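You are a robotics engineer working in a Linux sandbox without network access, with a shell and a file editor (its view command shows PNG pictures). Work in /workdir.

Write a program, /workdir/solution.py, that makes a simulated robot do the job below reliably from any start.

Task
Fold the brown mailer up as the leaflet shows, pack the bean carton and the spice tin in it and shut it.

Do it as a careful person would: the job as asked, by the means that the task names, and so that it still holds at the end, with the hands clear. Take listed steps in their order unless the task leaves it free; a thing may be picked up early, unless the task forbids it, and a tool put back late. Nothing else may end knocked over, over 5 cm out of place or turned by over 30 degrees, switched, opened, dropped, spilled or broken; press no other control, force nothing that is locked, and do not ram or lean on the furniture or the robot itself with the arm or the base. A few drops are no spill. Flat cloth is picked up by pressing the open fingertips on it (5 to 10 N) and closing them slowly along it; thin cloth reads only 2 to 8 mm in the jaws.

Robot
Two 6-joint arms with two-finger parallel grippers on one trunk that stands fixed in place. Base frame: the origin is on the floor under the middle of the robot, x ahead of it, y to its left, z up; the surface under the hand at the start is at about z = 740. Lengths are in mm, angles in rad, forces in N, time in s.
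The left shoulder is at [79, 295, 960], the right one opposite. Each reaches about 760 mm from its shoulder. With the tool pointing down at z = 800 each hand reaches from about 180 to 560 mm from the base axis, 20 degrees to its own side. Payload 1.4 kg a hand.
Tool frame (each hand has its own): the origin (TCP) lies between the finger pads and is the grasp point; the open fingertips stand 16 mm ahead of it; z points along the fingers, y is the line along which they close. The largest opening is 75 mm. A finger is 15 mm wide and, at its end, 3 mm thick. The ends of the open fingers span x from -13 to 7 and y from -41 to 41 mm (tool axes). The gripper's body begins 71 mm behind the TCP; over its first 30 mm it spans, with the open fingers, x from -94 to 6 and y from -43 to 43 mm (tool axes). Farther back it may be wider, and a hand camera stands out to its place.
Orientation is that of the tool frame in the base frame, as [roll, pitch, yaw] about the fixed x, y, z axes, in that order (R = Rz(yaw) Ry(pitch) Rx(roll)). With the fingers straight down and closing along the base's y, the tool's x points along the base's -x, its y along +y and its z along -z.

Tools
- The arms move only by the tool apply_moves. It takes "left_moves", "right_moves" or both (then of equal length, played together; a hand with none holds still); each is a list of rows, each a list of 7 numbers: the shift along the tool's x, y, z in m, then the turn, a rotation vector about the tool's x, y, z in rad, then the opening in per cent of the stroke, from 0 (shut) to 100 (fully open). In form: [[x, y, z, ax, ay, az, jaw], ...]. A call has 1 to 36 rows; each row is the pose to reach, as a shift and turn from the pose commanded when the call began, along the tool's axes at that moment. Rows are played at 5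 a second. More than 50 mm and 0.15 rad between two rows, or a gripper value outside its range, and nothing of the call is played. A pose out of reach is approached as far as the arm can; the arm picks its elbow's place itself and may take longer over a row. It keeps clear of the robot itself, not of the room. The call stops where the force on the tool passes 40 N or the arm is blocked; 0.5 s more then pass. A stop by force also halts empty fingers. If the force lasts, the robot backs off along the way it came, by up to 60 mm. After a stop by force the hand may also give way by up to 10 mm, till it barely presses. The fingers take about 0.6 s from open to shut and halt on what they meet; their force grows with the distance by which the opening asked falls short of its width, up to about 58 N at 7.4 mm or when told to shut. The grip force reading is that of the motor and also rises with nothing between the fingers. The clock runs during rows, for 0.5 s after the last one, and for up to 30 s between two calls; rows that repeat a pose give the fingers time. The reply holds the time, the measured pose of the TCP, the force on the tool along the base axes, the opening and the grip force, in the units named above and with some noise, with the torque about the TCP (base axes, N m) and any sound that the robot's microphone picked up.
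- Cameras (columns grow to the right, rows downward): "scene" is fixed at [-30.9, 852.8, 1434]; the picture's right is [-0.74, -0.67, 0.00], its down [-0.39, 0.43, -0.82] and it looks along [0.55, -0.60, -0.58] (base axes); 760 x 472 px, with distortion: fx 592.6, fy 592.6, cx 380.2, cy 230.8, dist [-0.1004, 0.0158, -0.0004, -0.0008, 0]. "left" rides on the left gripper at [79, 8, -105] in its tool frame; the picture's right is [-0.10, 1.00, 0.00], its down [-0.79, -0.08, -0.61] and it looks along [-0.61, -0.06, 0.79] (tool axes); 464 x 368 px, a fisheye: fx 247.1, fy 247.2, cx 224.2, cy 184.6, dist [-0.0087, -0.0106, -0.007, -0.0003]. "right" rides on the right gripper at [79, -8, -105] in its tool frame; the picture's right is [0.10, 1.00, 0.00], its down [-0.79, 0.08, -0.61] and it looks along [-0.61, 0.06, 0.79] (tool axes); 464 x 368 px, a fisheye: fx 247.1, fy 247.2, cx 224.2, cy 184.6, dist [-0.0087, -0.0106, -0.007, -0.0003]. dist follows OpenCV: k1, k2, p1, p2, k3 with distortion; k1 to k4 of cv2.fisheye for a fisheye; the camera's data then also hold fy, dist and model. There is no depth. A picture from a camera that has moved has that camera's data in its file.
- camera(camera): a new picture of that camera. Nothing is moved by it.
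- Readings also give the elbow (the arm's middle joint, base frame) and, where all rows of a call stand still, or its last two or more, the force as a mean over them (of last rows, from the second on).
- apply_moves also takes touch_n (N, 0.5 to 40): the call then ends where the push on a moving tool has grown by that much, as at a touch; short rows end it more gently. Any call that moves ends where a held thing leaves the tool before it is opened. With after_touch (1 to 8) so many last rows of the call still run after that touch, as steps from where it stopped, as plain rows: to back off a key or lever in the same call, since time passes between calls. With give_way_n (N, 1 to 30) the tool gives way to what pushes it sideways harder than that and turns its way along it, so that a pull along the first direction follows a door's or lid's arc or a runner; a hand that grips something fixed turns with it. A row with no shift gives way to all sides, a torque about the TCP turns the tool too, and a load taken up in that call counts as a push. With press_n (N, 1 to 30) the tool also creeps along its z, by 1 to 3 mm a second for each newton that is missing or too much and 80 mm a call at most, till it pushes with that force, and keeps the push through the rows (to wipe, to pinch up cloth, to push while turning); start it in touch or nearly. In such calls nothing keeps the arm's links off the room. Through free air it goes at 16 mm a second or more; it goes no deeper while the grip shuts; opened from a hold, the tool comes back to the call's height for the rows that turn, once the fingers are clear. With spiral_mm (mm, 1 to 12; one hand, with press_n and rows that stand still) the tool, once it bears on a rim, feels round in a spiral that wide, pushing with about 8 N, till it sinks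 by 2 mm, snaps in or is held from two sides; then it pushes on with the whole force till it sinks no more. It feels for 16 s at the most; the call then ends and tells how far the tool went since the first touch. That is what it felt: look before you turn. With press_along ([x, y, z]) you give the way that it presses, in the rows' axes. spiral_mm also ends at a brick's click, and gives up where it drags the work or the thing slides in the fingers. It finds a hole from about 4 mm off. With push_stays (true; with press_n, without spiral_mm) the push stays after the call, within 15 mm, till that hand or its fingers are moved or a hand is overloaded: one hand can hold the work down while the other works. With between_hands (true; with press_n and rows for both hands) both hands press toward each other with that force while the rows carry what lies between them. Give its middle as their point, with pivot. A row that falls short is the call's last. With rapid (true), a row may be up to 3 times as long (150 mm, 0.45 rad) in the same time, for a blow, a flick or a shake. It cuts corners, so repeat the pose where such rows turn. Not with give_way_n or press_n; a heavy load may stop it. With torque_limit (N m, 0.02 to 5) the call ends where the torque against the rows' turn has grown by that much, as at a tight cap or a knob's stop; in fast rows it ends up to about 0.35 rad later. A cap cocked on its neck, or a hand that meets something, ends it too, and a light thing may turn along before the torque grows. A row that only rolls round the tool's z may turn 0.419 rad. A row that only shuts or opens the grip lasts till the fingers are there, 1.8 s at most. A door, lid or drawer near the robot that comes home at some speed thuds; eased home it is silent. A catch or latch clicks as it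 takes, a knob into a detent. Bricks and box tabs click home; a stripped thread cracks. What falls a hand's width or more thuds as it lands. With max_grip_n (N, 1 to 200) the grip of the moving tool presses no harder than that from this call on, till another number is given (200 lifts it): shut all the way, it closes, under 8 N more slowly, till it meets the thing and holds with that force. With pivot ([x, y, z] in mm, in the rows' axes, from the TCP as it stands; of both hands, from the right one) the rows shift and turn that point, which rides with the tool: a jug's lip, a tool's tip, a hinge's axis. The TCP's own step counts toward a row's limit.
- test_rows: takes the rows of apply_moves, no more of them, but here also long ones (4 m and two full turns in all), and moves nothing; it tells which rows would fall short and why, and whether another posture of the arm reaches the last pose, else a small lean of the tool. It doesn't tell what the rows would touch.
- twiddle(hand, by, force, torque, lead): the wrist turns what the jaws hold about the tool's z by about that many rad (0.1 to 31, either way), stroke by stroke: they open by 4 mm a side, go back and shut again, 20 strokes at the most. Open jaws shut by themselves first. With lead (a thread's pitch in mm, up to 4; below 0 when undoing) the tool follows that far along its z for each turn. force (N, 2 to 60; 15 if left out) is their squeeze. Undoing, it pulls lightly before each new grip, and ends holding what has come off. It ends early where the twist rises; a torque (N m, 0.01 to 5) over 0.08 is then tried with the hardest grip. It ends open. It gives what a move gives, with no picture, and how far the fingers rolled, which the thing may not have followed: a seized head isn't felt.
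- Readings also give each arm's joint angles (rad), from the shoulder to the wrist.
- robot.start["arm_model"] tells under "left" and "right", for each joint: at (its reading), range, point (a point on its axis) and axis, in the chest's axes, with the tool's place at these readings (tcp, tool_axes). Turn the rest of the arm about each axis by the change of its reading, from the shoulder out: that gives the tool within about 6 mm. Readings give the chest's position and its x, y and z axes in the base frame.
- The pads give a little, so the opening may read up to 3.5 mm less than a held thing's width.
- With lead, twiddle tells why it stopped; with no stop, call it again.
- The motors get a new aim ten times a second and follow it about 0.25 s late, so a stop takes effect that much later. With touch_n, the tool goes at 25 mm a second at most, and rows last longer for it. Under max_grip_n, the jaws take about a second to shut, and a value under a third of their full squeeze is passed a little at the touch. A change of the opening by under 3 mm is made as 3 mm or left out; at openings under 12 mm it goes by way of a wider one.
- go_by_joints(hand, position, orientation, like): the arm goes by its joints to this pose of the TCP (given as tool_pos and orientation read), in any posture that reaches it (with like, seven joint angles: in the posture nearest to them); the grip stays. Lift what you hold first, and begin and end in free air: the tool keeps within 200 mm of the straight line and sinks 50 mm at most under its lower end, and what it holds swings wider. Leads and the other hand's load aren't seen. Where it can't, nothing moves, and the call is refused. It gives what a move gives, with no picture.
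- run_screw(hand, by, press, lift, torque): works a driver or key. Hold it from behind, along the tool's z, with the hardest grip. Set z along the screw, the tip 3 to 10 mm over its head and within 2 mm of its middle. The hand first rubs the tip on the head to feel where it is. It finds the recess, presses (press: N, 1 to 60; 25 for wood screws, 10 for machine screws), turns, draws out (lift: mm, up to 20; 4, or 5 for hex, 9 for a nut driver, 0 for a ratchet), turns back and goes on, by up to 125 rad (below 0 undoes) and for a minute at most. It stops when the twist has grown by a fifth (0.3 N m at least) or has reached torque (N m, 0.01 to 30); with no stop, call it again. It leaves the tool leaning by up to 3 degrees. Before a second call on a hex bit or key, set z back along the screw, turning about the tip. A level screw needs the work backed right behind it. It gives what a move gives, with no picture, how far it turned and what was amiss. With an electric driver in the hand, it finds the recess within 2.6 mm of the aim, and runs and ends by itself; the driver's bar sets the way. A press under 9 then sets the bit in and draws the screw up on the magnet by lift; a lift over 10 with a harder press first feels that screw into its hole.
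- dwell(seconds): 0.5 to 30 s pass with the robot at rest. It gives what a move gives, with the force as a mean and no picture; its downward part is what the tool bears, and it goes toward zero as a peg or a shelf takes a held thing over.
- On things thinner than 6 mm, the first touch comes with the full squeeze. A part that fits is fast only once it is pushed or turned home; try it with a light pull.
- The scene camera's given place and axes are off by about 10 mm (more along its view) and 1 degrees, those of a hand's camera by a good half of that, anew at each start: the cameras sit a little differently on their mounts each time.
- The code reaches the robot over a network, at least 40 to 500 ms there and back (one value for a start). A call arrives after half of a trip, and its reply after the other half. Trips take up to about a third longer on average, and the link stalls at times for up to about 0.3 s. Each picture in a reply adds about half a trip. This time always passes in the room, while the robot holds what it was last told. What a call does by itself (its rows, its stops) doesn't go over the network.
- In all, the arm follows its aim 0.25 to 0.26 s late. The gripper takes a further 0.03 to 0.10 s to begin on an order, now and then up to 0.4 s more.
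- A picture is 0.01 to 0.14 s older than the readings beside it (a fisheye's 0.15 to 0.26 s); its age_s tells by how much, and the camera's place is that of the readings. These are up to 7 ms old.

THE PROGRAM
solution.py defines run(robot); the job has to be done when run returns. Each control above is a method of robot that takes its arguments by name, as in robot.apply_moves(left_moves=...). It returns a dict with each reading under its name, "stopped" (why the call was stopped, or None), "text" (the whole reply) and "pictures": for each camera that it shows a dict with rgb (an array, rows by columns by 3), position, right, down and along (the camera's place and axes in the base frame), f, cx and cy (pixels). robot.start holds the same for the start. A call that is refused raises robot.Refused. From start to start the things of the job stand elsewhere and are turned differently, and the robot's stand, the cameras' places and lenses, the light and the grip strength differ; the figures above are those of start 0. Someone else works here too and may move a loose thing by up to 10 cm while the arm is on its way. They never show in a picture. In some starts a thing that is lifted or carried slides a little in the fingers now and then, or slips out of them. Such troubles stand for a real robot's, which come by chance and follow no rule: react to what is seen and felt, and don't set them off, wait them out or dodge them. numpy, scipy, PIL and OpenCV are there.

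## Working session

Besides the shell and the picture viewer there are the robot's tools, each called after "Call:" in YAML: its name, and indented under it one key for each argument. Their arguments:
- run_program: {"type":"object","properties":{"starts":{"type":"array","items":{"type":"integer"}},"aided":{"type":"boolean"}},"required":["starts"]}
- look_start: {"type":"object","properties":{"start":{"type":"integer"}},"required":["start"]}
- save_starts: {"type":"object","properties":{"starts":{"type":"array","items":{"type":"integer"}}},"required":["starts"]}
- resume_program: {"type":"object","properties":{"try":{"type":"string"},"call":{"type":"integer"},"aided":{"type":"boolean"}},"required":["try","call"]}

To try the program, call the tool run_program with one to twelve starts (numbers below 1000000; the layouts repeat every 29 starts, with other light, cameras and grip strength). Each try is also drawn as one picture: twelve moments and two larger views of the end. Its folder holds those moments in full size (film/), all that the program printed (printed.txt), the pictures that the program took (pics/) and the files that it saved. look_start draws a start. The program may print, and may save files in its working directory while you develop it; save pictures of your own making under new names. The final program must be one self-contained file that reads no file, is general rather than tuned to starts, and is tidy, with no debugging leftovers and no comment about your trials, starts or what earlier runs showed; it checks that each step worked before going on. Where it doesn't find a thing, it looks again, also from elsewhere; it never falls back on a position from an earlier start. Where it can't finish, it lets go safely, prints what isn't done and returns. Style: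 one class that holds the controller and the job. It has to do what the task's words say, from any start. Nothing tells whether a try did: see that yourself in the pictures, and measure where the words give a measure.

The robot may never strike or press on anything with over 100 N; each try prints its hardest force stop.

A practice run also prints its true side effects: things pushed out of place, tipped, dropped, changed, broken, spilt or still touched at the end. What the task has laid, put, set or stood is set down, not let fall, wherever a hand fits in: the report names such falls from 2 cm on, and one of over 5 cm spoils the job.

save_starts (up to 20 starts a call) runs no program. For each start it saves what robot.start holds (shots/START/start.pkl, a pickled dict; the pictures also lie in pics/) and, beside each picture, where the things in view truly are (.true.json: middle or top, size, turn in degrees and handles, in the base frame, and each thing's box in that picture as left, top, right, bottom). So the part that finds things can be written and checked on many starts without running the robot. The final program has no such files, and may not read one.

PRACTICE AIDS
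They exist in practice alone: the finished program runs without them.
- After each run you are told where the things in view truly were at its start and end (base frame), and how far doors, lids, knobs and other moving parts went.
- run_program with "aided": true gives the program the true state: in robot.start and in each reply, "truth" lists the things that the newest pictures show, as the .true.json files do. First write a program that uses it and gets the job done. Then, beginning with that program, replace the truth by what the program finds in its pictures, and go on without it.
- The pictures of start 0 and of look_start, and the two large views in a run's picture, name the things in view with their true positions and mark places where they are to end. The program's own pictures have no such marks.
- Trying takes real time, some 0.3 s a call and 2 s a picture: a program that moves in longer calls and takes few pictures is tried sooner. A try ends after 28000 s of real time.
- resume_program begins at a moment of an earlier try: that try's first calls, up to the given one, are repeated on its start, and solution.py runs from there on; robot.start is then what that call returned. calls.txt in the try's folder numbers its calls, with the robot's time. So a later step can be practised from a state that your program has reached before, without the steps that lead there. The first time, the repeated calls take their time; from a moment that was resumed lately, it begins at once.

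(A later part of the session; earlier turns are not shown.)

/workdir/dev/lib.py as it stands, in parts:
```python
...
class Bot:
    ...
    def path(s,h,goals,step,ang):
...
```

Call:
run_program:
  starts: [1,4,34,7,42,15,17,21,24,26,27,16]
  aided: true

```text
start 1: the program ran to its end; ended at 54 s after 57 calls; force stops 0; side effects: none; picture: runs/105_start1/film.png
truly, at the start (base frame, mm): brown mailer middle [500.0, -110.0, 741.0], turned 6.0 degrees; bean carton middle [385.0, 253.0, 751.0], turned -91.0 degrees; brown mailer inside top [500.0, -106.0, 743.0], turned 6.0 degrees; spice tin middle [363.0, -505.0, 749.0], turned -159.0 degrees; brown mailer left front ear middle [383.0, -217.0, 741.0], turned to -0.0 degrees (shut 90.0, open 0.0); brown mailer left lid wing middle [363.0, 66.0, 741.0], turned to 0.0 degrees (shut 90.0, open 0.0); brown mailer left wall top middle [326.0, -129.0, 741.0], turned to 0.0 degrees (shut 90.0, open 0.0); brown mailer left outer wall middle [363.0, -125.0, 741.0], turned to 0.0 degrees (shut 90.0, open 0.0); brown mailer left inner wall middle [290.0, -133.0, 741.0], turned to 0.0 degrees (shut 90.0, open 0.0); brown mailer left back ear middle [363.0, -30.0, 741.0], turned to 0.0 degrees (shut 90.0, open 0.0); brown mailer front wall middle [510.0, -205.0, 741.0], turned to 0.0 degrees (shut 90.0, open 0.0); brown mailer lid middle [480.0, 78.0, 741.0], turned to -0.0 degrees (shut 90.0, open 0.0); brown mailer tuck flap middle [471.0, 168.0, 741.0], turned to -0.0 degrees (shut 90.0, open 0.0); brown mailer back wall middle [490.0, -15.0, 741.0], turned to -0.0 degrees (shut 90.0, open 0.0); brown mailer right front ear middle [637.0, -190.0, 741.0], turned to -0.0 degrees (shut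 90.0, open 0.0); brown mailer right outer wall middle [637.0, -96.0, 741.0], turned to 0.0 degrees (shut 90.0, open 0.0)
truly, at the end (base frame, mm): brown mailer middle [500.0, -110.0, 741.0], turned 6.0 degrees; bean carton middle [385.0, 253.0, 751.0], turned -91.0 degrees; brown mailer inside top [500.0, -106.0, 743.0], turned 6.0 degrees; spice tin middle [363.0, -505.0, 749.0], turned -159.0 degrees; brown mailer left front ear middle [383.0, -217.0, 741.0], turned to -0.0 degrees (shut 90.0, open 0.0); brown mailer left inner wall middle [290.0, -133.0, 741.0], turned to 0.0 degrees (shut 90.0, open 0.0); brown mailer left wall top middle [326.0, -129.0, 741.0], turned to 0.0 degrees (shut 90.0, open 0.0); brown mailer left outer wall middle [363.0, -125.0, 741.0], turned to 0.0 degrees (shut 90.0, open 0.0); brown mailer front wall middle [510.0, -205.0, 741.0], turned to 0.0 degrees (shut 90.0, open 0.0); brown mailer tuck flap middle [471.0, 168.0, 741.0], turned to -0.0 degrees (shut 90.0, open 0.0); brown mailer left lid wing middle [363.0, 66.0, 741.0], turned to 0.0 degrees (shut 90.0, open 0.0); brown mailer left back ear middle [363.0, -30.0, 741.0], turned to 0.0 degrees (shut 90.0, open 0.0); brown mailer lid middle [480.0, 78.0, 741.0], turned to -0.0 degrees (shut 90.0, open 0.0); leaflet middle [704.0, 260.0, 873.0], turned -75.0 degrees; brown mailer right front ear middle [637.0, -190.0, 741.0], turned to -0.0 degrees (shut 90.0, open 0.0)
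truly, parts that move: brown mailer left front ear turns from 90 (shut) to 0 (open) degrees: -0 at the start, -0 to -0 on the way, -0 at the end; brown mailer left lid wing turns from 90 (shut) to 0 (open) degrees: 0 at the start, 0 to 0 on the way, 0 at the end; brown mailer left wall top turns from 90 (shut) to 0 (open) degrees: 0 at the start, 0 to 0 on the way, 0 at the end; brown mailer left outer wall turns from 90 (shut) to 0 (open) degrees: 0 at the start, 0 to 0 on the way, 0 at the end; brown mailer left inner wall turns from 90 (shut) to 0 (open) degrees: 0 at the start, 0 to 0 on the way, 0 at the end; brown mailer left back ear turns from 90 (shut) to 0 (open) degrees: 0 at the start, 0 to 0 on the way, 0 at the end; brown mailer front wall turns from 90 (shut) to 0 (open) degrees: 0 at the start, 0 to 0 on the way, 0 at the end; brown mailer lid turns from 90 (shut) to 0 (open) degrees: -0 at the start, -0 to -0 on the way, -0 at the end

start 4: the program ran to its end; ended at 55 s after 57 calls; force stops 0; side effects: none; picture: runs/105_start4/film.png
truly, at the start (base frame, mm): brown mailer middle [310.0, -58.0, 741.0], turned -135.0 degrees; bean carton middle [241.0, 250.0, 751.0], turned -81.0 degrees; brown mailer inside top [312.0, -61.0, 743.0], turned -135.0 degrees; spice tin middle [321.0, -505.0, 749.0], turned 67.0 degrees; brown mailer front wall middle [242.0, 10.0, 741.0], turned to 0.0 degrees (shut 90.0, open 0.0); brown mailer right back ear middle [285.0, -215.0, 741.0], turned to 0.0 degrees (shut 90.0, open 0.0); brown mailer right lid wing middle [360.0, -276.0, 741.0], turned to 0.0 degrees (shut 90.0, open 0.0); brown mailer left front ear middle [334.0, 99.0, 741.0], turned to -0.0 degrees (shut 90.0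, open 0.0); brown mailer right outer wall middle [212.0, -155.0, 741.0], turned to 0.0 degrees (shut 90.0, open 0.0); brown mailer right wall top middle [185.0, -181.0, 741.0], turned to 0.0 degrees (shut 90.0, open 0.0); brown mailer left outer wall middle [407.0, 39.0, 741.0], turned to 0.0 degrees (shut 90.0, open 0.0); brown mailer right inner wall middle [159.0, -207.0, 741.0], turned to 0.0 degrees (shut 90.0, open 0.0); brown mailer back wall middle [377.0, -126.0, 741.0], turned to -0.0 degrees (shut 90.0, open 0.0); brown mailer lid middle [443.0, -192.0, 741.0], turned to -0.0 degrees (shut 90.0, open 0.0); brown mailer right front ear middle [153.0, -81.0, 741.0], turned to -0.0 degrees (shut 90.0, open 0.0); brown mailer left wall top middle [434.0, 65.0, 741.0], turned to 0.0 degrees (shut 90.0, open 0.0)
truly, at the end (base frame, mm): brown mailer middle [310.0, -58.0, 741.0], turned -135.0 degrees; bean carton middle [241.0, 250.0, 751.0], turned -81.0 degrees; brown mailer inside top [312.0, -61.0, 743.0], turned -135.0 degrees; spice tin middle [321.0, -505.0, 749.0], turned 67.0 degrees; brown mailer right lid wing middle [360.0, -276.0, 741.0], turned to 0.0 degrees (shut 90.0, open 0.0); brown mailer right back ear middle [285.0, -215.0, 741.0], turned to 0.0 degrees (shut 90.0, open 0.0); brown mailer lid middle [443.0, -192.0, 741.0], turned to -0.0 degrees (shut 90.0, open 0.0); brown mailer tuck flap middle [507.0, -256.0, 741.0], turned to -0.0 degrees (shut 90.0, open 0.0); brown mailer right inner wall middle [159.0, -207.0, 741.0], turned to 0.0 degrees (shut 90.0, open 0.0); brown mailer right wall top middle [185.0, -181.0, 741.0], turned to 0.0 degrees (shut 90.0, open 0.0); leaflet middle [602.0, 270.0, 873.0], turned -74.0 degrees;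 brown mailer right outer wall middle [212.0, -155.0, 741.0], turned to 0.0 degrees (shut 90.0, open 0.0); brown mailer back wall middle [377.0, -126.0, 741.0], turned to -0.0 degrees (shut 90.0, open 0.0); brown mailer left front ear middle [334.0, 99.0, 741.0], turned to -0.0 degrees (shut 90.0, open 0.0); brown mailer left inner wall middle [460.0, 91.0, 741.0], turned to 0.0 degrees (shut 90.0, open 0.0); brown mailer left wall top middle [434.0, 65.0, 741.0], turned to 0.0 degrees (shut 90.0, open 0.0)
truly, parts that move: brown mailer front wall turns from 90 (shut) to 0 (open) degrees: 0 at the start, 0 to 0 on the way, 0 at the end; brown mailer right back ear turns from 90 (shut) to 0 (open) degrees: 0 at the start, 0 to 0 on the way, 0 at the end; brown mailer right lid wing turns from 90 (shut) to 0 (open) degrees: 0 at the start, 0 to 0 on the way, 0 at the end; brown mailer left front ear turns from 90 (shut) to 0 (open) degrees: -0 at the start, -0 to -0 on the way, -0 at the end; brown mailer right outer wall turns from 90 (shut) to 0 (open) degrees: 0 at the start, 0 to 0 on the way, 0 at the end; brown mailer right wall top turns from 90 (shut) to 0 (open) degrees: 0 at the start, 0 to 0 on the way, 0 at the end; brown mailer left outer wall turns from 90 (shut) to 0 (open) degrees: 0 at the start, 0 to 0 on the way, 0 at the end; brown mailer right inner wall turns from 90 (shut) to 0 (open) degrees: 0 at the start, 0 to 0 on the way, 0 at the end

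start 34: the program ran to its end; ended at 52 s after 57 calls; force stops 0; side effects: none; picture: runs/105_start34/film.png
truly, at the start (base frame, mm): brown mailer middle [339.0, -140.0, 741.0], turned -113.0 degrees; bean carton middle [251.0, 302.0, 751.0], turned 144.0 degrees; brown mailer inside top [342.0, -142.0, 743.0], turned -113.0 degrees; spice tin middle [360.0, -519.0, 749.0], turned -138.0 degrees; brown mailer right inner wall middle [255.0, -334.0, 741.0], turned to 0.0 degrees (shut 90.0, open 0.0); brown mailer right wall top middle [270.0, -301.0, 741.0], turned to 0.0 degrees (shut 90.0, open 0.0); leaflet middle [658.0, 260.0, 873.0], turned -89.0 degrees; brown mailer left inner wall middle [422.0, 54.0, 741.0], turned to 0.0 degrees (shut 90.0, open 0.0); brown mailer right outer wall middle [284.0, -266.0, 741.0], turned to 0.0 degrees (shut 90.0, open 0.0); brown mailer right back ear middle [375.0, -294.0, 741.0], turned to 0.0 degrees (shut 90.0, open 0.0); brown mailer left front ear middle [303.0, 14.0, 741.0], turned to -0.0 degrees (shut 90.0, open 0.0); brown mailer left wall top middle [408.0, 21.0, 741.0], turned to 0.0 degrees (shut 90.0, open 0.0); brown mailer right lid wing middle [467.0, -323.0, 741.0], turned to 0.0 degrees (shut 90.0, open 0.0)
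truly, at the end (base frame, mm): brown mailer middle [339.0, -140.0, 741.0], turned -113.0 degrees; bean carton middle [251.0, 302.0, 751.0], turned 144.0 degrees; brown mailer inside top [342.0, -142.0, 743.0], turned -113.0 degrees; spice tin middle [360.0, -519.0, 749.0], turned -138.0 degrees; brown mailer right inner wall middle [255.0, -334.0, 741.0], turned to 0.0 degrees (shut 90.0, open 0.0); brown mailer right wall top middle [270.0, -301.0, 741.0], turned to 0.0 degrees (shut 90.0, open 0.0); brown mailer right back ear middle [375.0, -294.0, 741.0], turned to 0.0 degrees (shut 90.0, open 0.0); brown mailer right outer wall middle [284.0, -266.0, 741.0], turned to 0.0 degrees (shut 90.0, open 0.0); brown mailer right lid wing middle [467.0, -323.0, 741.0], turned to 0.0 degrees (shut 90.0, open 0.0); brown mailer right front ear middle [202.0, -220.0, 741.0], turned to -0.0 degrees (shut 90.0, open 0.0); brown mailer back wall middle [427.0, -178.0, 741.0], turned to -0.0 degrees (shut 90.0, open 0.0); brown mailer lid middle [513.0, -215.0, 741.0], turned to -0.0 degrees (shut 90.0, open 0.0); brown mailer front wall middle [251.0, -102.0, 741.0], turned to 0.0 degrees (shut 90.0, open 0.0); leaflet middle [658.0, 260.0, 873.0], turned -89.0 degrees; brown mailer tuck flap middle [596.0, -251.0, 741.0], turned to -0.0 degrees (shut 90.0, open 0.0); brown mailer left inner wall middle [422.0, 54.0, 741.0], turned to 0.0 degrees (shut 90.0, open 0.0)
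truly, parts that move: brown mailer right inner wall turns from 90 (shut) to 0 (open) degrees: 0 at the start, 0 to 0 on the way, 0 at the end; brown mailer right wall top turns from 90 (shut) to 0 (open) degrees: 0 at the start, 0 to 0 on the way, 0 at the end; brown mailer left inner wall turns from 90 (shut) to 0 (open) degrees: 0 at the start, 0 to 0 on the way, 0 at the end; brown mailer right outer wall turns from 90 (shut) to 0 (open) degrees: 0 at the start, 0 to 0 on the way, 0 at the end; brown mailer right back ear turns from 90 (shut) to 0 (open) degrees: 0 at the start, 0 to 0 on the way, 0 at the end; brown mailer left front ear turns from 90 (shut) to 0 (open) degrees: -0 at the start, -0 to -0 on the way, -0 at the end; brown mailer left wall top turns from 90 (shut) to 0 (open) degrees: 0 at the start, 0 to 0 on the way, 0 at the end; brown mailer right lid wing turns from 90 (shut) to 0 (open) degrees: 0 at the start, 0 to 0 on the way, 0 at the end

start 7: the program ran to its end; ended at 58 s after 57 calls; force stops 0; side effects: none; picture: runs/105_start7/film.png
truly, at the start (base frame, mm): brown mailer middle [434.0, -118.0, 741.0], turned 38.0 degrees; bean carton middle [415.0, 255.0, 751.0], turned -23.0 degrees; brown mailer inside top [432.0, -114.0, 743.0], turned 38.0 degrees; spice tin middle [481.0, -424.0, 749.0], turned 86.0 degrees; brown mailer lid middle [318.0, 32.0, 741.0], turned to -0.0 degrees (shut 90.0, open 0.0); brown mailer tuck flap middle [262.0, 103.0, 741.0], turned to -0.0 degrees (shut 90.0, open 0.0); brown mailer left lid wing middle [225.0, -40.0, 741.0], turned to 0.0 degrees (shut 90.0, open 0.0); brown mailer back wall middle [375.0, -42.0, 741.0], turned to -0.0 degrees (shut 90.0, open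 0.0); brown mailer right lid wing middle [410.0, 104.0, 741.0], turned to 0.0 degrees (shut 90.0, open 0.0); brown mailer left back ear middle [276.0, -122.0, 741.0], turned to 0.0 degrees (shut 90.0, open 0.0); brown mailer right back ear middle [477.0, 35.0, 741.0], turned to 0.0 degrees (shut 90.0, open 0.0); brown mailer left outer wall middle [326.0, -202.0, 741.0], turned to 0.0 degrees (shut 90.0, open 0.0); brown mailer left wall top middle [296.0, -225.0, 741.0], turned to 0.0 degrees (shut 90.0, open 0.0); brown mailer right outer wall middle [543.0, -33.0, 741.0], turned to 0.0 degrees (shut 90.0, open 0.0); brown mailer left inner wall middle [267.0, -248.0, 741.0], turned to 0.0 degrees (shut 90.0, open 0.0); brown mailer left front ear middle [392.0, -270.0, 741.0], turned to -0.0 degrees (shut 90.0, open 0.0)
truly, at the end (base frame, mm): brown mailer middle [434.0, -118.0, 741.0], turned 38.0 degrees; bean carton middle [415.0, 255.0, 751.0], turned -23.0 degrees; brown mailer inside top [432.0, -114.0, 743.0], turned 38.0 degrees; spice tin middle [481.0, -424.0, 749.0], turned 86.0 degrees; brown mailer left front ear middle [392.0, -270.0, 741.0], turned to -0.0 degrees (shut 90.0, open 0.0); brown mailer left inner wall middle [267.0, -248.0, 741.0], turned to 0.0 degrees (shut 90.0, open 0.0); brown mailer left wall top middle [296.0, -225.0, 741.0], turned to 0.0 degrees (shut 90.0, open 0.0); brown mailer left outer wall middle [326.0, -202.0, 741.0], turned to 0.0 degrees (shut 90.0, open 0.0); brown mailer front wall middle [493.0, -193.0, 741.0], turned to 0.0 degrees (shut 90.0, open 0.0); brown mailer left back ear middle [276.0, -122.0, 741.0], turned to 0.0 degrees (shut 90.0, open 0.0); brown mailer tuck flap middle [262.0, 103.0, 741.0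], turned to -0.0 degrees (shut 90.0, open 0.0); brown mailer right lid wing middle [410.0, 104.0, 741.0], turned to 0.0 degrees (shut 90.0, open 0.0); brown mailer back wall middle [375.0, -42.0, 741.0], turned to -0.0 degrees (shut 90.0, open 0.0); brown mailer lid middle [318.0, 32.0, 741.0], turned to -0.0 degrees (shut 90.0, open 0.0); brown mailer left lid wing middle [225.0, -40.0, 741.0], turned to 0.0 degrees (shut 90.0, open 0.0); brown mailer right back ear middle [477.0, 35.0, 741.0], turned to 0.0 degrees (shut 90.0, open 0.0)
truly, parts that move: brown mailer lid turns from 90 (shut) to 0 (open) degrees: -0 at the start, -0 to -0 on the way, -0 at the end; brown mailer tuck flap turns from 90 (shut) to 0 (open) degrees: -0 at the start, -0 to -0 on the way, -0 at the end; brown mailer left lid wing turns from 90 (shut) to 0 (open) degrees: 0 at the start, 0 to 0 on the way, 0 at the end; brown mailer back wall turns from 90 (shut) to 0 (open) degrees: -0 at the start, -0 to -0 on the way, -0 at the end; brown mailer right lid wing turns from 90 (shut) to 0 (open) degrees: 0 at the start, 0 to 0 on the way, 0 at the end; brown mailer left back ear turns from 90 (shut) to 0 (open) degrees: 0 at the start, 0 to 0 on the way, 0 at the end; brown mailer right back ear turns from 90 (shut) to 0 (open) degrees: 0 at the start, 0 to 0 on the way, 0 at the end; brown mailer left outer wall turns from 90 (shut) to 0 (open) degrees: 0 at the start, 0 to 0 on the way, 0 at the end

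start 42: the program ran to its end; ended at 70 s after 57 calls; force stops 0; side effects: none; picture: runs/105_start42/film.png
truly, at the start (base frame, mm): brown mailer middle [454.0, -59.0, 741.0], turned 146.0 degrees; bean carton middle [461.0, 280.0, 751.0], turned 44.0 degrees; brown mailer inside top [451.0, -63.0, 743.0], turned 146.0 degrees; spice tin middle [470.0, -418.0, 749.0], turned -92.0 degrees; brown mailer right lid wing middle [250.0, -152.0, 741.0], turned to 0.0 degrees (shut 90.0, open 0.0); brown mailer right inner wall middle [278.0, 58.0, 741.0], turned to 0.0 degrees (shut 90.0, open 0.0); brown mailer right wall top middle [308.0, 38.0, 741.0], turned to 0.0 degrees (shut 90.0, open 0.0); brown mailer lid middle [348.0, -217.0, 741.0], turned to -0.0 degrees (shut 90.0, open 0.0); brown mailer right back ear middle [295.0, -67.0, 741.0], turned to 0.0 degrees (shut 90.0, open 0.0); brown mailer right outer wall middle [339.0, 17.0, 741.0], turned to -0.0 degrees (shut 90.0, open 0.0); brown mailer back wall middle [400.0, -139.0, 741.0], turned to -0.0 degrees (shut 90.0, open 0.0); brown mailer tuck flap middle [298.0, -292.0, 741.0], turned to -0.0 degrees (shut 90.0, open 0.0); brown mailer right front ear middle [400.0, 90.0, 741.0], turned to -0.0 degrees (shut 90.0, open 0.0); brown mailer left lid wing middle [446.0, -283.0, 741.0], turned to 0.0 degrees (shut 90.0, open 0.0); brown mailer left back ear middle [507.0, -209.0, 741.0], turned to 0.0 degrees (shut 90.0, open 0.0); brown mailer front wall middle [507.0, 20.0, 741.0], turned to 0.0 degrees (shut 90.0, open 0.0)
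truly, at the end (base frame, mm): brown mailer middle [454.0, -59.0, 741.0], turned 146.0 degrees; bean carton middle [461.0, 280.0, 751.0], turned 44.0 degrees; brown mailer inside top [451.0, -63.0, 743.0], turned 146.0 degrees; spice tin middle [470.0, -418.0, 749.0], turned -92.0 degrees; brown mailer tuck flap middle [298.0, -292.0, 741.0], turned to -0.0 degrees (shut 90.0, open 0.0); brown mailer left lid wing middle [446.0, -283.0, 741.0], turned to 0.0 degrees (shut 90.0, open 0.0); brown mailer lid middle [348.0, -217.0, 741.0], turned to -0.0 degrees (shut 90.0, open 0.0); brown mailer right lid wing middle [250.0, -152.0, 741.0], turned to 0.0 degrees (shut 90.0, open 0.0); brown mailer back wall middle [400.0, -139.0, 741.0], turned to -0.0 degrees (shut 90.0, open 0.0); brown mailer left back ear middle [507.0, -209.0, 741.0], turned to 0.0 degrees (shut 90.0, open 0.0); brown mailer right front ear middle [400.0, 90.0, 741.0], turned to -0.0 degrees (shut 90.0, open 0.0); brown mailer right back ear middle [295.0, -67.0, 741.0], turned to 0.0 degrees (shut 90.0, open 0.0); brown mailer right inner wall middle [278.0, 58.0, 741.0], turned to 0.0 degrees (shut 90.0, open 0.0); brown mailer right wall top middle [308.0, 38.0, 741.0], turned to 0.0 degrees (shut 90.0, open 0.0); brown mailer left outer wall middle [568.0, -136.0, 741.0], turned to 0.0 degrees (shut 90.0, open 0.0); brown mailer left wall top middle [599.0, -157.0, 741.0], turned to 0.0 degrees (shut 90.0, open 0.0)
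truly, parts that move: brown mailer right lid wing turns from 90 (shut) to 0 (open) degrees: 0 at the start, 0 to 0 on the way, 0 at the end; brown mailer right inner wall turns from 90 (shut) to 0 (open) degrees: 0 at the start, 0 to 0 on the way, 0 at the end; brown mailer right wall top turns from 90 (shut) to 0 (open) degrees: 0 at the start, 0 to 0 on the way, 0 at the end; brown mailer lid turns from 90 (shut) to 0 (open) degrees: -0 at the start, -0 to -0 on the way, -0 at the end; brown mailer right back ear turns from 90 (shut) to 0 (open) degrees: 0 at the start, 0 to 0 on the way, 0 at the end; brown mailer right outer wall turns from 90 (shut) to 0 (open) degrees: -0 at the start, -0 to -0 on the way, -0 at the end; brown mailer back wall turns from 90 (shut) to 0 (open) degrees: -0 at the start, -0 to -0 on the way, -0 at the end; brown mailer tuck flap turns from 90 (shut) to 0 (open) degrees: -0 at the start, -0 to -0 on the way, -0 at the end

start 15: the program ran to its end; ended at 45 s after 57 calls; force stops 0; side effects: none; picture: runs/105_start15/film.png
truly, at the start (base frame, mm): brown mailer middle [433.0, -171.0, 741.0], turned -79.0 degrees; bean carton middle [387.0, 136.0, 751.0], turned 78.0 degrees; brown mailer inside top [437.0, -170.0, 743.0], turned -79.0 degrees; spice tin middle [257.0, -449.0, 749.0], turned 115.0 degrees; brown mailer right front ear middle [365.0, -314.0, 741.0], turned to -0.0 degrees (shut 90.0, open 0.0); brown mailer front wall middle [340.0, -189.0, 741.0], turned to 0.0 degrees (shut 90.0, open 0.0); brown mailer left front ear middle [317.0, -64.0, 741.0], turned to -0.0 degrees (shut 90.0, open 0.0); brown mailer left inner wall middle [393.0, 37.0, 741.0], turned to 0.0 degrees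 (shut 90.0, open 0.0); brown mailer left wall top middle [400.0, 1.0, 741.0], turned to 0.0 degrees (shut 90.0, open 0.0); brown mailer left outer wall middle [407.0, -36.0, 741.0], turned to 0.0 degrees (shut 90.0, open 0.0); brown mailer right outer wall middle [460.0, -306.0, 741.0], turned to 0.0 degrees (shut 90.0, open 0.0); brown mailer right wall top middle [467.0, -343.0, 741.0], turned to 0.0 degrees (shut 90.0, open 0.0); brown mailer right inner wall middle [474.0, -379.0, 741.0], turned to 0.0 degrees (shut 90.0, open 0.0); brown mailer left back ear middle [502.0, -28.0, 741.0], turned to 0.0 degrees (shut 90.0, open 0.0); brown mailer right back ear middle [550.0, -278.0, 741.0], turned to 0.0 degrees (shut 90.0, open 0.0); brown mailer back wall middle [527.0, -153.0, 741.0], turned to -0.0 degrees (shut 90.0, open 0.0)
truly, at the end (base frame, mm): brown mailer middle [433.0, -171.0, 741.0], turned -79.0 degrees; bean carton middle [387.0, 136.0, 751.0], turned 78.0 degrees; brown mailer inside top [437.0, -170.0, 743.0], turned -79.0 degrees; spice tin middle [257.0, -449.0, 749.0], turned 115.0 degrees; brown mailer right front ear middle [365.0, -314.0, 741.0], turned to -0.0 degrees (shut 90.0, open 0.0); brown mailer right wall top middle [467.0, -343.0, 741.0], turned to 0.0 degrees (shut 90.0, open 0.0); brown mailer right inner wall middle [474.0, -379.0, 741.0], turned to 0.0 degrees (shut 90.0, open 0.0); brown mailer right outer wall middle [460.0, -306.0, 741.0], turned to 0.0 degrees (shut 90.0, open 0.0); brown mailer front wall middle [340.0, -189.0, 741.0], turned to 0.0 degrees (shut 90.0, open 0.0); brown mailer right back ear middle [550.0, -278.0, 741.0], turned to 0.0 degrees (shut 90.0, open 0.0); brown mailer back wall middle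 [527.0, -153.0, 741.0], turned to -0.0 degrees (shut 90.0, open 0.0); brown mailer left front ear middle [317.0, -64.0, 741.0], turned to -0.0 degrees (shut 90.0, open 0.0); brown mailer right lid wing middle [642.0, -250.0, 741.0], turned to 0.0 degrees (shut 90.0, open 0.0); brown mailer left outer wall middle [407.0, -36.0, 741.0], turned to 0.0 degrees (shut 90.0, open 0.0); brown mailer left inner wall middle [393.0, 37.0, 741.0], turned to 0.0 degrees (shut 90.0, open 0.0)
truly, parts that move: brown mailer right front ear turns from 90 (shut) to 0 (open) degrees: -0 at the start, -0 to -0 on the way, -0 at the end; brown mailer front wall turns from 90 (shut) to 0 (open) degrees: 0 at the start, 0 to 0 on the way, 0 at the end; brown mailer left front ear turns from 90 (shut) to 0 (open) degrees: -0 at the start, -0 to -0 on the way, -0 at the end; brown mailer left inner wall turns from 90 (shut) to 0 (open) degrees: 0 at the start, 0 to 0 on the way, 0 at the end; brown mailer left wall top turns from 90 (shut) to 0 (open) degrees: 0 at the start, 0 to 0 on the way, 0 at the end; brown mailer left outer wall turns from 90 (shut) to 0 (open) degrees: 0 at the start, 0 to 0 on the way, 0 at the end; brown mailer right outer wall turns from 90 (shut) to 0 (open) degrees: 0 at the start, 0 to 0 on the way, 0 at the end; brown mailer right wall top turns from 90 (shut) to 0 (open) degrees: 0 at the start, 0 to 0 on the way, 0 at the end

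start 17: the program ran to its end; ended at 54 s after 57 calls; force stops 0; side effects: none; picture: runs/105_start17/film.png
truly, at the start (base frame, mm): brown mailer middle [471.0, -203.0, 741.0], turned -112.0 degrees; bean carton middle [567.0, 212.0, 751.0], turned -148.0 degrees; brown mailer inside top [475.0, -204.0, 743.0], turned -112.0 degrees; spice tin middle [514.0, -451.0, 749.0], turned 66.0 degrees; brown mailer right inner wall middle [392.0, -399.0, 741.0], turned to 0.0 degrees (shut 90.0, open 0.0); brown mailer right wall top middle [406.0, -365.0, 741.0], turned to 0.0 degrees (shut 90.0, open 0.0); brown mailer right outer wall middle [420.0, -330.0, 741.0], turned to 0.0 degrees (shut 90.0, open 0.0); brown mailer right front ear middle [336.0, -285.0, 741.0], turned to -0.0 degrees (shut 90.0, open 0.0); brown mailer right back ear middle [511.0, -356.0, 741.0], turned to 0.0 degrees (shut 90.0, open 0.0); brown mailer right lid wing middle [603.0, -383.0, 741.0], turned to 0.0 degrees (shut 90.0, open 0.0)
truly, at the end (base frame, mm): brown mailer middle [471.0, -203.0, 741.0], turned -112.0 degrees; bean carton middle [567.0, 212.0, 751.0], turned -148.0 degrees; brown mailer inside top [475.0, -204.0, 743.0], turned -112.0 degrees; spice tin middle [514.0, -451.0, 749.0], turned 66.0 degrees; brown mailer right inner wall middle [392.0, -399.0, 741.0], turned to 0.0 degrees (shut 90.0, open 0.0); brown mailer right front ear middle [336.0, -285.0, 741.0], turned to -0.0 degrees (shut 90.0, open 0.0); brown mailer right wall top middle [406.0, -365.0, 741.0], turned to 0.0 degrees (shut 90.0, open 0.0); brown mailer right outer wall middle [420.0, -330.0, 741.0], turned to 0.0 degrees (shut 90.0, open 0.0); brown mailer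 right back ear middle [511.0, -356.0, 741.0], turned to 0.0 degrees (shut 90.0, open 0.0); brown mailer front wall middle [383.0, -167.0, 741.0], turned to 0.0 degrees (shut 90.0, open 0.0); brown mailer back wall middle [560.0, -239.0, 741.0], turned to -0.0 degrees (shut 90.0, open 0.0); brown mailer right lid wing middle [603.0, -383.0, 741.0], turned to 0.0 degrees (shut 90.0, open 0.0); brown mailer left front ear middle [432.0, -49.0, 741.0], turned to -0.0 degrees (shut 90.0, open 0.0); brown mailer lid middle [647.0, -274.0, 741.0], turned to -0.0 degrees (shut 90.0, open 0.0); brown mailer left outer wall middle [523.0, -75.0, 741.0], turned to 0.0 degrees (shut 90.0, open 0.0); brown mailer left back ear middle [607.0, -120.0, 741.0], turned to 0.0 degrees (shut 90.0, open 0.0)
truly, parts that move: brown mailer right inner wall turns from 90 (shut) to 0 (open) degrees: 0 at the start, 0 to 0 on the way, 0 at the end; brown mailer right wall top turns from 90 (shut) to 0 (open) degrees: 0 at the start, 0 to 0 on the way, 0 at the end; brown mailer right outer wall turns from 90 (shut) to 0 (open) degrees: 0 at the start, 0 to 0 on the way, 0 at the end; brown mailer right front ear turns from 90 (shut) to 0 (open) degrees: -0 at the start, -0 to -0 on the way, -0 at the end; brown mailer right back ear turns from 90 (shut) to 0 (open) degrees: 0 at the start, 0 to 0 on the way, 0 at the end; brown mailer right lid wing turns from 90 (shut) to 0 (open) degrees: 0 at the start, 0 to 0 on the way, 0 at the end; brown mailer front wall turns from 90 (shut) to 0 (open) degrees: 0 at the start, 0 to 0 on the way, 0 at the end; brown mailer back wall turns from 90 (shut) to 0 (open) degrees: -0 at the start, -0 to -0 on the way, -0 at the end

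start 21: the program ran to its end; ended at 44 s after 57 calls; force stops 0; side effects: none; picture: runs/105_start21/film.png
truly, at the start (base frame, mm): brown mailer middle [308.0, -117.0, 741.0], turned -77.0 degrees; bean carton middle [401.0, 372.0, 751.0], turned 126.0 degrees; brown mailer inside top [312.0, -116.0, 743.0], turned -77.0 degrees; spice tin middle [344.0, -510.0, 749.0], turned 125.0 degrees; brown mailer right inner wall middle [356.0, -323.0, 741.0], turned to 0.0 degrees (shut 90.0, open 0.0); brown mailer right front ear middle [245.0, -263.0, 741.0], turned to -0.0 degrees (shut 90.0, open 0.0); brown mailer right wall top middle [347.0, -288.0, 741.0], turned to 0.0 degrees (shut 90.0, open 0.0); brown mailer right outer wall middle [339.0, -251.0, 741.0], turned to 0.0 degrees (shut 90.0, open 0.0); brown mailer left inner wall middle [261.0, 89.0, 741.0], turned to 0.0 degrees (shut 90.0, open 0.0); leaflet middle [660.0, 287.0, 873.0], turned -72.0 degrees; brown mailer left wall top middle [269.0, 53.0, 741.0], turned to 0.0 degrees (shut 90.0, open 0.0); brown mailer right back ear middle [429.0, -220.0, 741.0], turned to 0.0 degrees (shut 90.0, open 0.0); brown mailer front wall middle [215.0, -138.0, 741.0], turned to 0.0 degrees (shut 90.0, open 0.0)
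truly, at the end (base frame, mm): brown mailer middle [308.0, -117.0, 741.0], turned -77.0 degrees; bean carton middle [401.0, 372.0, 751.0], turned 126.0 degrees; brown mailer inside top [312.0, -116.0, 743.0], turned -77.0 degrees; spice tin middle [344.0, -510.0, 749.0], turned 125.0 degrees; brown mailer right inner wall middle [356.0, -323.0, 741.0], turned to 0.0 degrees (shut 90.0, open 0.0); brown mailer right wall top middle [347.0, -288.0, 741.0], turned to 0.0 degrees (shut 90.0, open 0.0); brown mailer right outer wall middle [339.0, -251.0, 741.0], turned to 0.0 degrees (shut 90.0, open 0.0); brown mailer right front ear middle [245.0, -263.0, 741.0], turned to -0.0 degrees (shut 90.0, open 0.0); brown mailer right back ear middle [429.0, -220.0, 741.0], turned to 0.0 degrees (shut 90.0, open 0.0); brown mailer front wall middle [215.0, -138.0, 741.0], turned to 0.0 degrees (shut 90.0, open 0.0); brown mailer right lid wing middle [520.0, -189.0, 741.0], turned to 0.0 degrees (shut 90.0, open 0.0); brown mailer back wall middle [402.0, -96.0, 741.0], turned to -0.0 degrees (shut 90.0, open 0.0); brown mailer left inner wall middle [261.0, 89.0, 741.0], turned to 0.0 degrees (shut 90.0, open 0.0); leaflet middle [660.0, 287.0, 873.0], turned -72.0 degrees; brown mailer left wall top middle [269.0, 53.0, 741.0], turned to 0.0 degrees (shut 90.0, open 0.0); brown mailer lid middle [493.0, -75.0, 741.0], turned to -0.0 degrees (shut 90.0, open 0.0)
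truly, parts that move: brown mailer right inner wall turns from 90 (shut) to 0 (open) degrees: 0 at the start, 0 to 0 on the way, 0 at the end; brown mailer right front ear turns from 90 (shut) to 0 (open) degrees: -0 at the start, -0 to -0 on the way, -0 at the end; brown mailer right wall top turns from 90 (shut) to 0 (open) degrees: 0 at the start, 0 to 0 on the way, 0 at the end; brown mailer right outer wall turns from 90 (shut) to 0 (open) degrees: 0 at the start, 0 to 0 on the way, 0 at the end; brown mailer left inner wall turns from 90 (shut) to 0 (open) degrees: 0 at the start, 0 to 0 on the way, 0 at the end; brown mailer left wall top turns from 90 (shut) to 0 (open) degrees: 0 at the start, 0 to 0 on the way, 0 at the end; brown mailer right back ear turns from 90 (shut) to 0 (open) degrees: 0 at the start, 0 to 0 on the way, 0 at the end; brown mailer front wall turns from 90 (shut) to 0 (open) degrees: 0 at the start, 0 to 0 on the way, 0 at the end

start 24: the program ran to its end; ended at 69 s after 57 calls; force stops 0; side effects: none; picture: runs/105_start24/film.png
truly, at the start (base frame, mm): brown mailer middle [532.0, 112.0, 741.0], turned 139.0 degrees; bean carton middle [433.0, 423.0, 751.0], turned -39.0 degrees; brown mailer inside top [529.0, 109.0, 743.0], turned 139.0 degrees; spice tin middle [399.0, -410.0, 749.0], turned -153.0 degrees; brown mailer right inner wall middle [371.0, 249.0, 741.0], turned to 0.0 degrees (shut 90.0, open 0.0); brown mailer right wall top middle [399.0, 225.0, 741.0], turned to 0.0 degrees (shut 90.0, open 0.0); brown mailer right outer wall middle [427.0, 201.0, 741.0], turned to 0.0 degrees (shut 90.0, open 0.0); brown mailer right back ear middle [374.0, 123.0, 741.0], turned to 0.0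 degrees (shut 90.0, open 0.0); brown mailer right lid wing middle [319.0, 44.0, 741.0], turned to 0.0 degrees (shut 90.0, open 0.0); brown mailer right front ear middle [496.0, 266.0, 741.0], turned to -0.0 degrees (shut 90.0, open 0.0); brown mailer back wall middle [470.0, 39.0, 741.0], turned to -0.0 degrees (shut 90.0, open 0.0); brown mailer lid middle [409.0, -32.0, 741.0], turned to -0.0 degrees (shut 90.0, open 0.0); brown mailer front wall middle [594.0, 184.0, 741.0], turned to 0.0 degrees (shut 90.0, open 0.0); brown mailer tuck flap middle [350.0, -101.0, 741.0], turned to -0.0 degrees (shut 90.0, open 0.0); brown mailer left back ear middle [568.0, -43.0, 741.0], turned to 0.0 degrees (shut 90.0, open 0.0); brown mailer left outer wall middle [636.0, 22.0, 741.0], turned to 0.0 degrees (shut 90.0, open 0.0)
truly, at the end (base frame, mm): brown mailer middle [532.0, 112.0, 741.0], turned 139.0 degrees; bean carton middle [433.0, 423.0, 751.0], turned -39.0 degrees; brown mailer inside top [529.0, 109.0, 743.0], turned 139.0 degrees; spice tin middle [399.0, -410.0, 749.0], turned -153.0 degrees; brown mailer right inner wall middle [371.0, 249.0, 741.0], turned to 0.0 degrees (shut 90.0, open 0.0); brown mailer right wall top middle [399.0, 225.0, 741.0], turned to 0.0 degrees (shut 90.0, open 0.0); brown mailer right outer wall middle [427.0, 201.0, 741.0], turned to 0.0 degrees (shut 90.0, open 0.0); brown mailer right front ear middle [496.0, 266.0, 741.0], turned to -0.0 degrees (shut 90.0, open 0.0); brown mailer right back ear middle [374.0, 123.0, 741.0], turned to 0.0 degrees (shut 90.0, open 0.0); brown mailer tuck flap middle [350.0, -101.0, 741.0], turned to -0.0 degrees (shut 90.0, open 0.0); brown mailer left lid wing middle [498.0, -109.0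, 741.0], turned to 0.0 degrees (shut 90.0, open 0.0); brown mailer right lid wing middle [319.0, 44.0, 741.0], turned to 0.0 degrees (shut 90.0, open 0.0); brown mailer front wall middle [594.0, 184.0, 741.0], turned to 0.0 degrees (shut 90.0, open 0.0); brown mailer lid middle [409.0, -32.0, 741.0], turned to -0.0 degrees (shut 90.0, open 0.0); brown mailer back wall middle [470.0, 39.0, 741.0], turned to -0.0 degrees (shut 90.0, open 0.0)
truly, parts that move: brown mailer right inner wall turns from 90 (shut) to 0 (open) degrees: 0 at the start, 0 to 0 on the way, 0 at the end; brown mailer right wall top turns from 90 (shut) to 0 (open) degrees: 0 at the start, 0 to 0 on the way, 0 at the end; brown mailer right outer wall turns from 90 (shut) to 0 (open) degrees: 0 at the start, 0 to 0 on the way, 0 at the end; brown mailer right back ear turns from 90 (shut) to 0 (open) degrees: 0 at the start, 0 to 0 on the way, 0 at the end; brown mailer right lid wing turns from 90 (shut) to 0 (open) degrees: 0 at the start, 0 to 0 on the way, 0 at the end; brown mailer right front ear turns from 90 (shut) to 0 (open) degrees: -0 at the start, -0 to -0 on the way, -0 at the end; brown mailer back wall turns from 90 (shut) to 0 (open) degrees: -0 at the start, -0 to -0 on the way, -0 at the end; brown mailer lid turns from 90 (shut) to 0 (open) degrees: -0 at the start, -0 to -0 on the way, -0 at the end

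start 26: the program ran to its end; ended at 51 s after 57 calls; force stops 0; side effects: none; picture: runs/105_start26/film.png
truly, at the start (base frame, mm): brown mailer middle [472.0, -80.0, 741.0], turned 155.0 degrees; bean carton middle [317.0, 304.0, 751.0], turned 119.0 degrees; brown mailer inside top [470.0, -84.0, 743.0], turned 155.0 degrees; spice tin middle [491.0, -475.0, 749.0], turned 124.0 degrees; brown mailer right inner wall middle [279.0, 8.0, 741.0], turned to 0.0 degrees (shut 90.0, open 0.0); brown mailer right wall top middle [313.0, -8.0, 741.0], turned to 0.0 degrees (shut 90.0, open 0.0); brown mailer right outer wall middle [347.0, -23.0, 741.0], turned to 0.0 degrees (shut 90.0, open 0.0); brown mailer right front ear middle [395.0, 59.0, 741.0], turned to -0.0 degrees (shut 90.0, open 0.0); brown mailer right lid wing middle [286.0, -204.0, 741.0], turned to 0.0 degrees (shut 90.0, open 0.0); brown mailer right back ear middle [317.0, -113.0, 741.0], turned to 0.0 degrees (shut 90.0, open 0.0); brown mailer lid middle [393.0, -252.0, 741.0], turned to -0.0 degrees (shut 90.0, open 0.0); brown mailer back wall middle [432.0, -167.0, 741.0], turned to -0.0 degrees (shut 90.0, open 0.0); brown mailer tuck flap middle [356.0, -335.0, 741.0], turned to -0.0 degrees (shut 90.0, open 0.0); brown mailer front wall middle [511.0, 7.0, 741.0], turned to 0.0 degrees (shut 90.0, open 0.0); brown mailer left lid wing middle [500.0, -302.0, 741.0], turned to 0.0 degrees (shut 90.0, open 0.0); brown mailer left back ear middle [549.0, -219.0, 741.0], turned to 0.0 degrees (shut 90.0, open 0.0)
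truly, at the end (base frame, mm): brown mailer middle [472.0, -80.0, 741.0], turned 155.0 degrees; bean carton middle [317.0, 304.0, 751.0], turned 119.0 degrees; brown mailer inside top [470.0, -84.0, 743.0], turned 155.0 degrees; spice tin middle [491.0, -475.0, 749.0], turned 124.0 degrees; brown mailer tuck flap middle [356.0, -335.0, 741.0], turned to -0.0 degrees (shut 90.0, open 0.0); brown mailer lid middle [393.0, -252.0, 741.0], turned to -0.0 degrees (shut 90.0, open 0.0); brown mailer right lid wing middle [286.0, -204.0, 741.0], turned to 0.0 degrees (shut 90.0, open 0.0); brown mailer left lid wing middle [500.0, -302.0, 741.0], turned to 0.0 degrees (shut 90.0, open 0.0); brown mailer back wall middle [432.0, -167.0, 741.0], turned to -0.0 degrees (shut 90.0, open 0.0); brown mailer right back ear middle [317.0, -113.0, 741.0], turned to 0.0 degrees (shut 90.0, open 0.0); brown mailer left back ear middle [549.0, -219.0, 741.0], turned to 0.0 degrees (shut 90.0, open 0.0); brown mailer right front ear middle [395.0, 59.0, 741.0], turned to -0.0 degrees (shut 90.0, open 0.0); brown mailer right outer wall middle [347.0, -23.0, 741.0], turned to 0.0 degrees (shut 90.0, open 0.0); brown mailer right wall top middle [313.0, -8.0, 741.0], turned to 0.0 degrees (shut 90.0, open 0.0); brown mailer left outer wall middle [597.0, -137.0, 741.0], turned to 0.0 degrees (shut 90.0, open 0.0); brown mailer right inner wall middle [279.0, 8.0, 741.0], turned to 0.0 degrees (shut 90.0, open 0.0)
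truly, parts that move: brown mailer right inner wall turns from 90 (shut) to 0 (open) degrees: 0 at the start, 0 to 0 on the way, 0 at the end; brown mailer right wall top turns from 90 (shut) to 0 (open) degrees: 0 at the start, 0 to 0 on the way, 0 at the end; brown mailer right outer wall turns from 90 (shut) to 0 (open) degrees: 0 at the start, 0 to 0 on the way, 0 at the end; brown mailer right front ear turns from 90 (shut) to 0 (open) degrees: -0 at the start, -0 to -0 on the way, -0 at the end; brown mailer right lid wing turns from 90 (shut) to 0 (open) degrees: 0 at the start, 0 to 0 on the way, 0 at the end; brown mailer right back ear turns from 90 (shut) to 0 (open) degrees: 0 at the start, 0 to 0 on the way, 0 at the end; brown mailer lid turns from 90 (shut) to 0 (open) degrees: -0 at the start, -0 to -0 on the way, -0 at the end; brown mailer back wall turns from 90 (shut) to 0 (open) degrees: -0 at the start, -0 to -0 on the way, -0 at the end

start 27: the program ran to its end; ended at 58 s after 57 calls; force stops 0; side effects: none; picture: runs/105_start27/film.png
truly, at the start (base frame, mm): brown mailer middle [463.0, -164.0, 741.0], turned -89.0 degrees; bean carton middle [398.0, 180.0, 751.0], turned -100.0 degrees; brown mailer inside top [467.0, -164.0, 743.0], turned -89.0 degrees; spice tin middle [522.0, -487.0, 749.0], turned -94.0 degrees; brown mailer left front ear middle [367.0, -37.0, 741.0], turned to -0.0 degrees (shut 90.0, open 0.0); brown mailer left wall top middle [461.0, 11.0, 741.0], turned to 0.0 degrees (shut 90.0, open 0.0); brown mailer left outer wall middle [461.0, -26.0, 741.0], turned to 0.0 degrees (shut 90.0, open 0.0); brown mailer front wall middle [367.0, -165.0, 741.0], turned to 0.0 degrees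 (shut 90.0, open 0.0); brown mailer left inner wall middle [460.0, 48.0, 741.0], turned to 0.0 degrees (shut 90.0, open 0.0); brown mailer left back ear middle [555.0, -35.0, 741.0], turned to 0.0 degrees (shut 90.0, open 0.0); brown mailer right front ear middle [370.0, -292.0, 741.0], turned to -0.0 degrees (shut 90.0, open 0.0); brown mailer back wall middle [558.0, -163.0, 741.0], turned to -0.0 degrees (shut 90.0, open 0.0); brown mailer right inner wall middle [465.0, -375.0, 741.0], turned to 0.0 degrees (shut 90.0, open 0.0); brown mailer right wall top middle [465.0, -339.0, 741.0], turned to 0.0 degrees (shut 90.0, open 0.0); brown mailer right outer wall middle [464.0, -301.0, 741.0], turned to 0.0 degrees (shut 90.0, open 0.0); brown mailer left lid wing middle [651.0, -44.0, 741.0], turned to 0.0 degrees (shut 90.0, open 0.0)
truly, at the end (base frame, mm): brown mailer middle [463.0, -164.0, 741.0], turned -89.0 degrees; bean carton middle [398.0, 180.0, 751.0], turned -100.0 degrees; brown mailer inside top [467.0, -164.0, 743.0], turned -89.0 degrees; spice tin middle [522.0, -487.0, 749.0], turned -94.0 degrees; brown mailer right front ear middle [370.0, -292.0, 741.0], turned to -0.0 degrees (shut 90.0, open 0.0); brown mailer right inner wall middle [465.0, -375.0, 741.0], turned to 0.0 degrees (shut 90.0, open 0.0); brown mailer right wall top middle [465.0, -339.0, 741.0], turned to 0.0 degrees (shut 90.0, open 0.0); brown mailer right outer wall middle [464.0, -301.0, 741.0], turned to 0.0 degrees (shut 90.0, open 0.0); brown mailer front wall middle [367.0, -165.0, 741.0], turned to 0.0 degrees (shut 90.0, open 0.0); brown mailer right back ear middle [558.0, -290.0, 741.0], turned to 0.0 degrees (shut 90.0, open 0.0); brown mailer back wall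 middle [558.0, -163.0, 741.0], turned to -0.0 degrees (shut 90.0, open 0.0); brown mailer left front ear middle [367.0, -37.0, 741.0], turned to -0.0 degrees (shut 90.0, open 0.0); brown mailer right lid wing middle [654.0, -279.0, 741.0], turned to 0.0 degrees (shut 90.0, open 0.0); brown mailer left inner wall middle [460.0, 48.0, 741.0], turned to 0.0 degrees (shut 90.0, open 0.0); brown mailer left outer wall middle [461.0, -26.0, 741.0], turned to 0.0 degrees (shut 90.0, open 0.0)
truly, parts that move: brown mailer left front ear turns from 90 (shut) to 0 (open) degrees: -0 at the start, -0 to -0 on the way, -0 at the end; brown mailer left wall top turns from 90 (shut) to 0 (open) degrees: 0 at the start, 0 to 0 on the way, 0 at the end; brown mailer left outer wall turns from 90 (shut) to 0 (open) degrees: 0 at the start, 0 to 0 on the way, 0 at the end; brown mailer front wall turns from 90 (shut) to 0 (open) degrees: 0 at the start, 0 to 0 on the way, 0 at the end; brown mailer left inner wall turns from 90 (shut) to 0 (open) degrees: 0 at the start, 0 to 0 on the way, 0 at the end; brown mailer left back ear turns from 90 (shut) to 0 (open) degrees: 0 at the start, 0 to 0 on the way, 0 at the end; brown mailer right front ear turns from 90 (shut) to 0 (open) degrees: -0 at the start, -0 to -0 on the way, -0 at the end; brown mailer back wall turns from 90 (shut) to 0 (open) degrees: -0 at the start, -0 to -0 on the way, -0 at the end

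start 16: the program ran to its end; ended at 71 s after 57 calls; force stops 0; side effects: none; picture: runs/105_start16/film.png
truly, at the start (base frame, mm): brown mailer middle [414.0, 1.0, 741.0], turned 154.0 degrees; bean carton middle [580.0, 313.0, 751.0], turned -134.0 degrees; brown mailer inside top [413.0, -3.0, 743.0], turned 154.0 degrees; spice tin middle [401.0, -489.0, 749.0], turned 80.0 degrees; brown mailer lid middle [330.0, -169.0, 741.0], turned to -0.0 degrees (shut 90.0, open 0.0); brown mailer right lid wing middle [225.0, -117.0, 741.0], turned to 0.0 degrees (shut 90.0, open 0.0); brown mailer tuck flap middle [290.0, -250.0, 741.0], turned to -0.0 degrees (shut 90.0, open 0.0); brown mailer back wall middle [372.0, -85.0, 741.0], turned to -0.0 degrees (shut 90.0, open 0.0); brown mailer right back ear middle [258.0, -27.0, 741.0], turned to 0.0 degrees (shut 90.0, open 0.0); brown mailer left lid wing middle [435.0, -222.0, 741.0], turned to 0.0 degrees (shut 90.0, open 0.0); brown mailer left back ear middle [487.0, -140.0, 741.0], turned to 0.0 degrees (shut 90.0, open 0.0); brown mailer right outer wall middle [291.0, 62.0, 741.0], turned to -0.0 degrees (shut 90.0, open 0.0); brown mailer right wall top middle [258.0, 78.0, 741.0], turned to -0.0 degrees (shut 90.0, open 0.0); brown mailer right inner wall middle [225.0, 95.0, 741.0], turned to -0.0 degrees (shut 90.0, open 0.0); brown mailer left outer wall middle [538.0, -60.0, 741.0], turned to 0.0 degrees (shut 90.0, open 0.0); brown mailer right front ear middle [342.0, 142.0, 741.0], turned to -0.0 degrees (shut 90.0, open 0.0)
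truly, at the end (base frame, mm): brown mailer middle [414.0, 1.0, 741.0], turned 154.0 degrees; bean carton middle [580.0, 313.0, 751.0], turned -134.0 degrees; brown mailer inside top [413.0, -3.0, 743.0], turned 154.0 degrees; spice tin middle [401.0, -489.0, 749.0], turned 80.0 degrees; brown mailer tuck flap middle [290.0, -250.0, 741.0], turned to -0.0 degrees (shut 90.0, open 0.0); brown mailer left lid wing middle [435.0, -222.0, 741.0], turned to 0.0 degrees (shut 90.0, open 0.0); brown mailer lid middle [330.0, -169.0, 741.0], turned to -0.0 degrees (shut 90.0, open 0.0); brown mailer right front ear middle [342.0, 142.0, 741.0], turned to -0.0 degrees (shut 90.0, open 0.0); brown mailer right lid wing middle [225.0, -117.0, 741.0], turned to 0.0 degrees (shut 90.0, open 0.0); brown mailer left back ear middle [487.0, -140.0, 741.0], turned to 0.0 degrees (shut 90.0, open 0.0); brown mailer right inner wall middle [225.0, 95.0, 741.0], turned to -0.0 degrees (shut 90.0, open 0.0); brown mailer back wall middle [372.0, -85.0, 741.0], turned to -0.0 degrees (shut 90.0, open 0.0); brown mailer right wall top middle [258.0, 78.0, 741.0], turned to -0.0 degrees (shut 90.0, open 0.0); brown mailer right outer wall middle [291.0, 62.0, 741.0], turned to -0.0 degrees (shut 90.0, open 0.0); brown mailer front wall middle [457.0, 86.0, 741.0], turned to 0.0 degrees (shut 90.0, open 0.0); brown mailer right back ear middle [258.0, -27.0, 741.0], turned to 0.0 degrees (shut 90.0, open 0.0)
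truly, parts that move: brown mailer lid turns from 90 (shut) to 0 (open) degrees: -0 at the start, -0 to -0 on the way, -0 at the end; brown mailer right lid wing turns from 90 (shut) to 0 (open) degrees: 0 at the start, 0 to 0 on the way, 0 at the end; brown mailer tuck flap turns from 90 (shut) to 0 (open) degrees: -0 at the start, -0 to -0 on the way, -0 at the end; brown mailer back wall turns from 90 (shut) to 0 (open) degrees: -0 at the start, -0 to -0 on the way, -0 at the end; brown mailer right back ear turns from 90 (shut) to 0 (open) degrees: 0 at the start, 0 to 0 on the way, 0 at the end; brown mailer left lid wing turns from 90 (shut) to 0 (open) degrees: 0 at the start, 0 to 0 on the way, 0 at the end; brown mailer left back ear turns from 90 (shut) to 0 (open) degrees: 0 at the start, 0 to 0 on the way, 0 at the end; brown mailer right outer wall turns from 90 (shut) to 0 (open) degrees: -0 at the start, -0 to -0 on the way, -0 at the end
```

```bash
cd /workdir && cat > dev/data.py <<'E'
import glob,pickle
def shots(run):
    d=glob.glob('/workdir/runs/%s'%run)[0]; S=pickle.load(open(d+'/shots.pkl','rb'))
    for x in S: x['state']=pickle.loads(x['state'])
    return S
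E
python3 - <<'E'
import sys; sys.path.insert(0,'/workdir/dev')
from data import *; import cv2,numpy as np
S=shots('105_start4'); ims=[cv2.resize(x['pic']['rgb'][::-1,::-1,::-1],None,fx=.65,fy=.65,interpolation=cv2.INTER_AREA) for x in S]
cv2.imwrite('tmp/m.png',np.vstack([np.hstack(ims[i:i+6]) for i in range(0,18,6)]))
E
```

```text
(no output)
```

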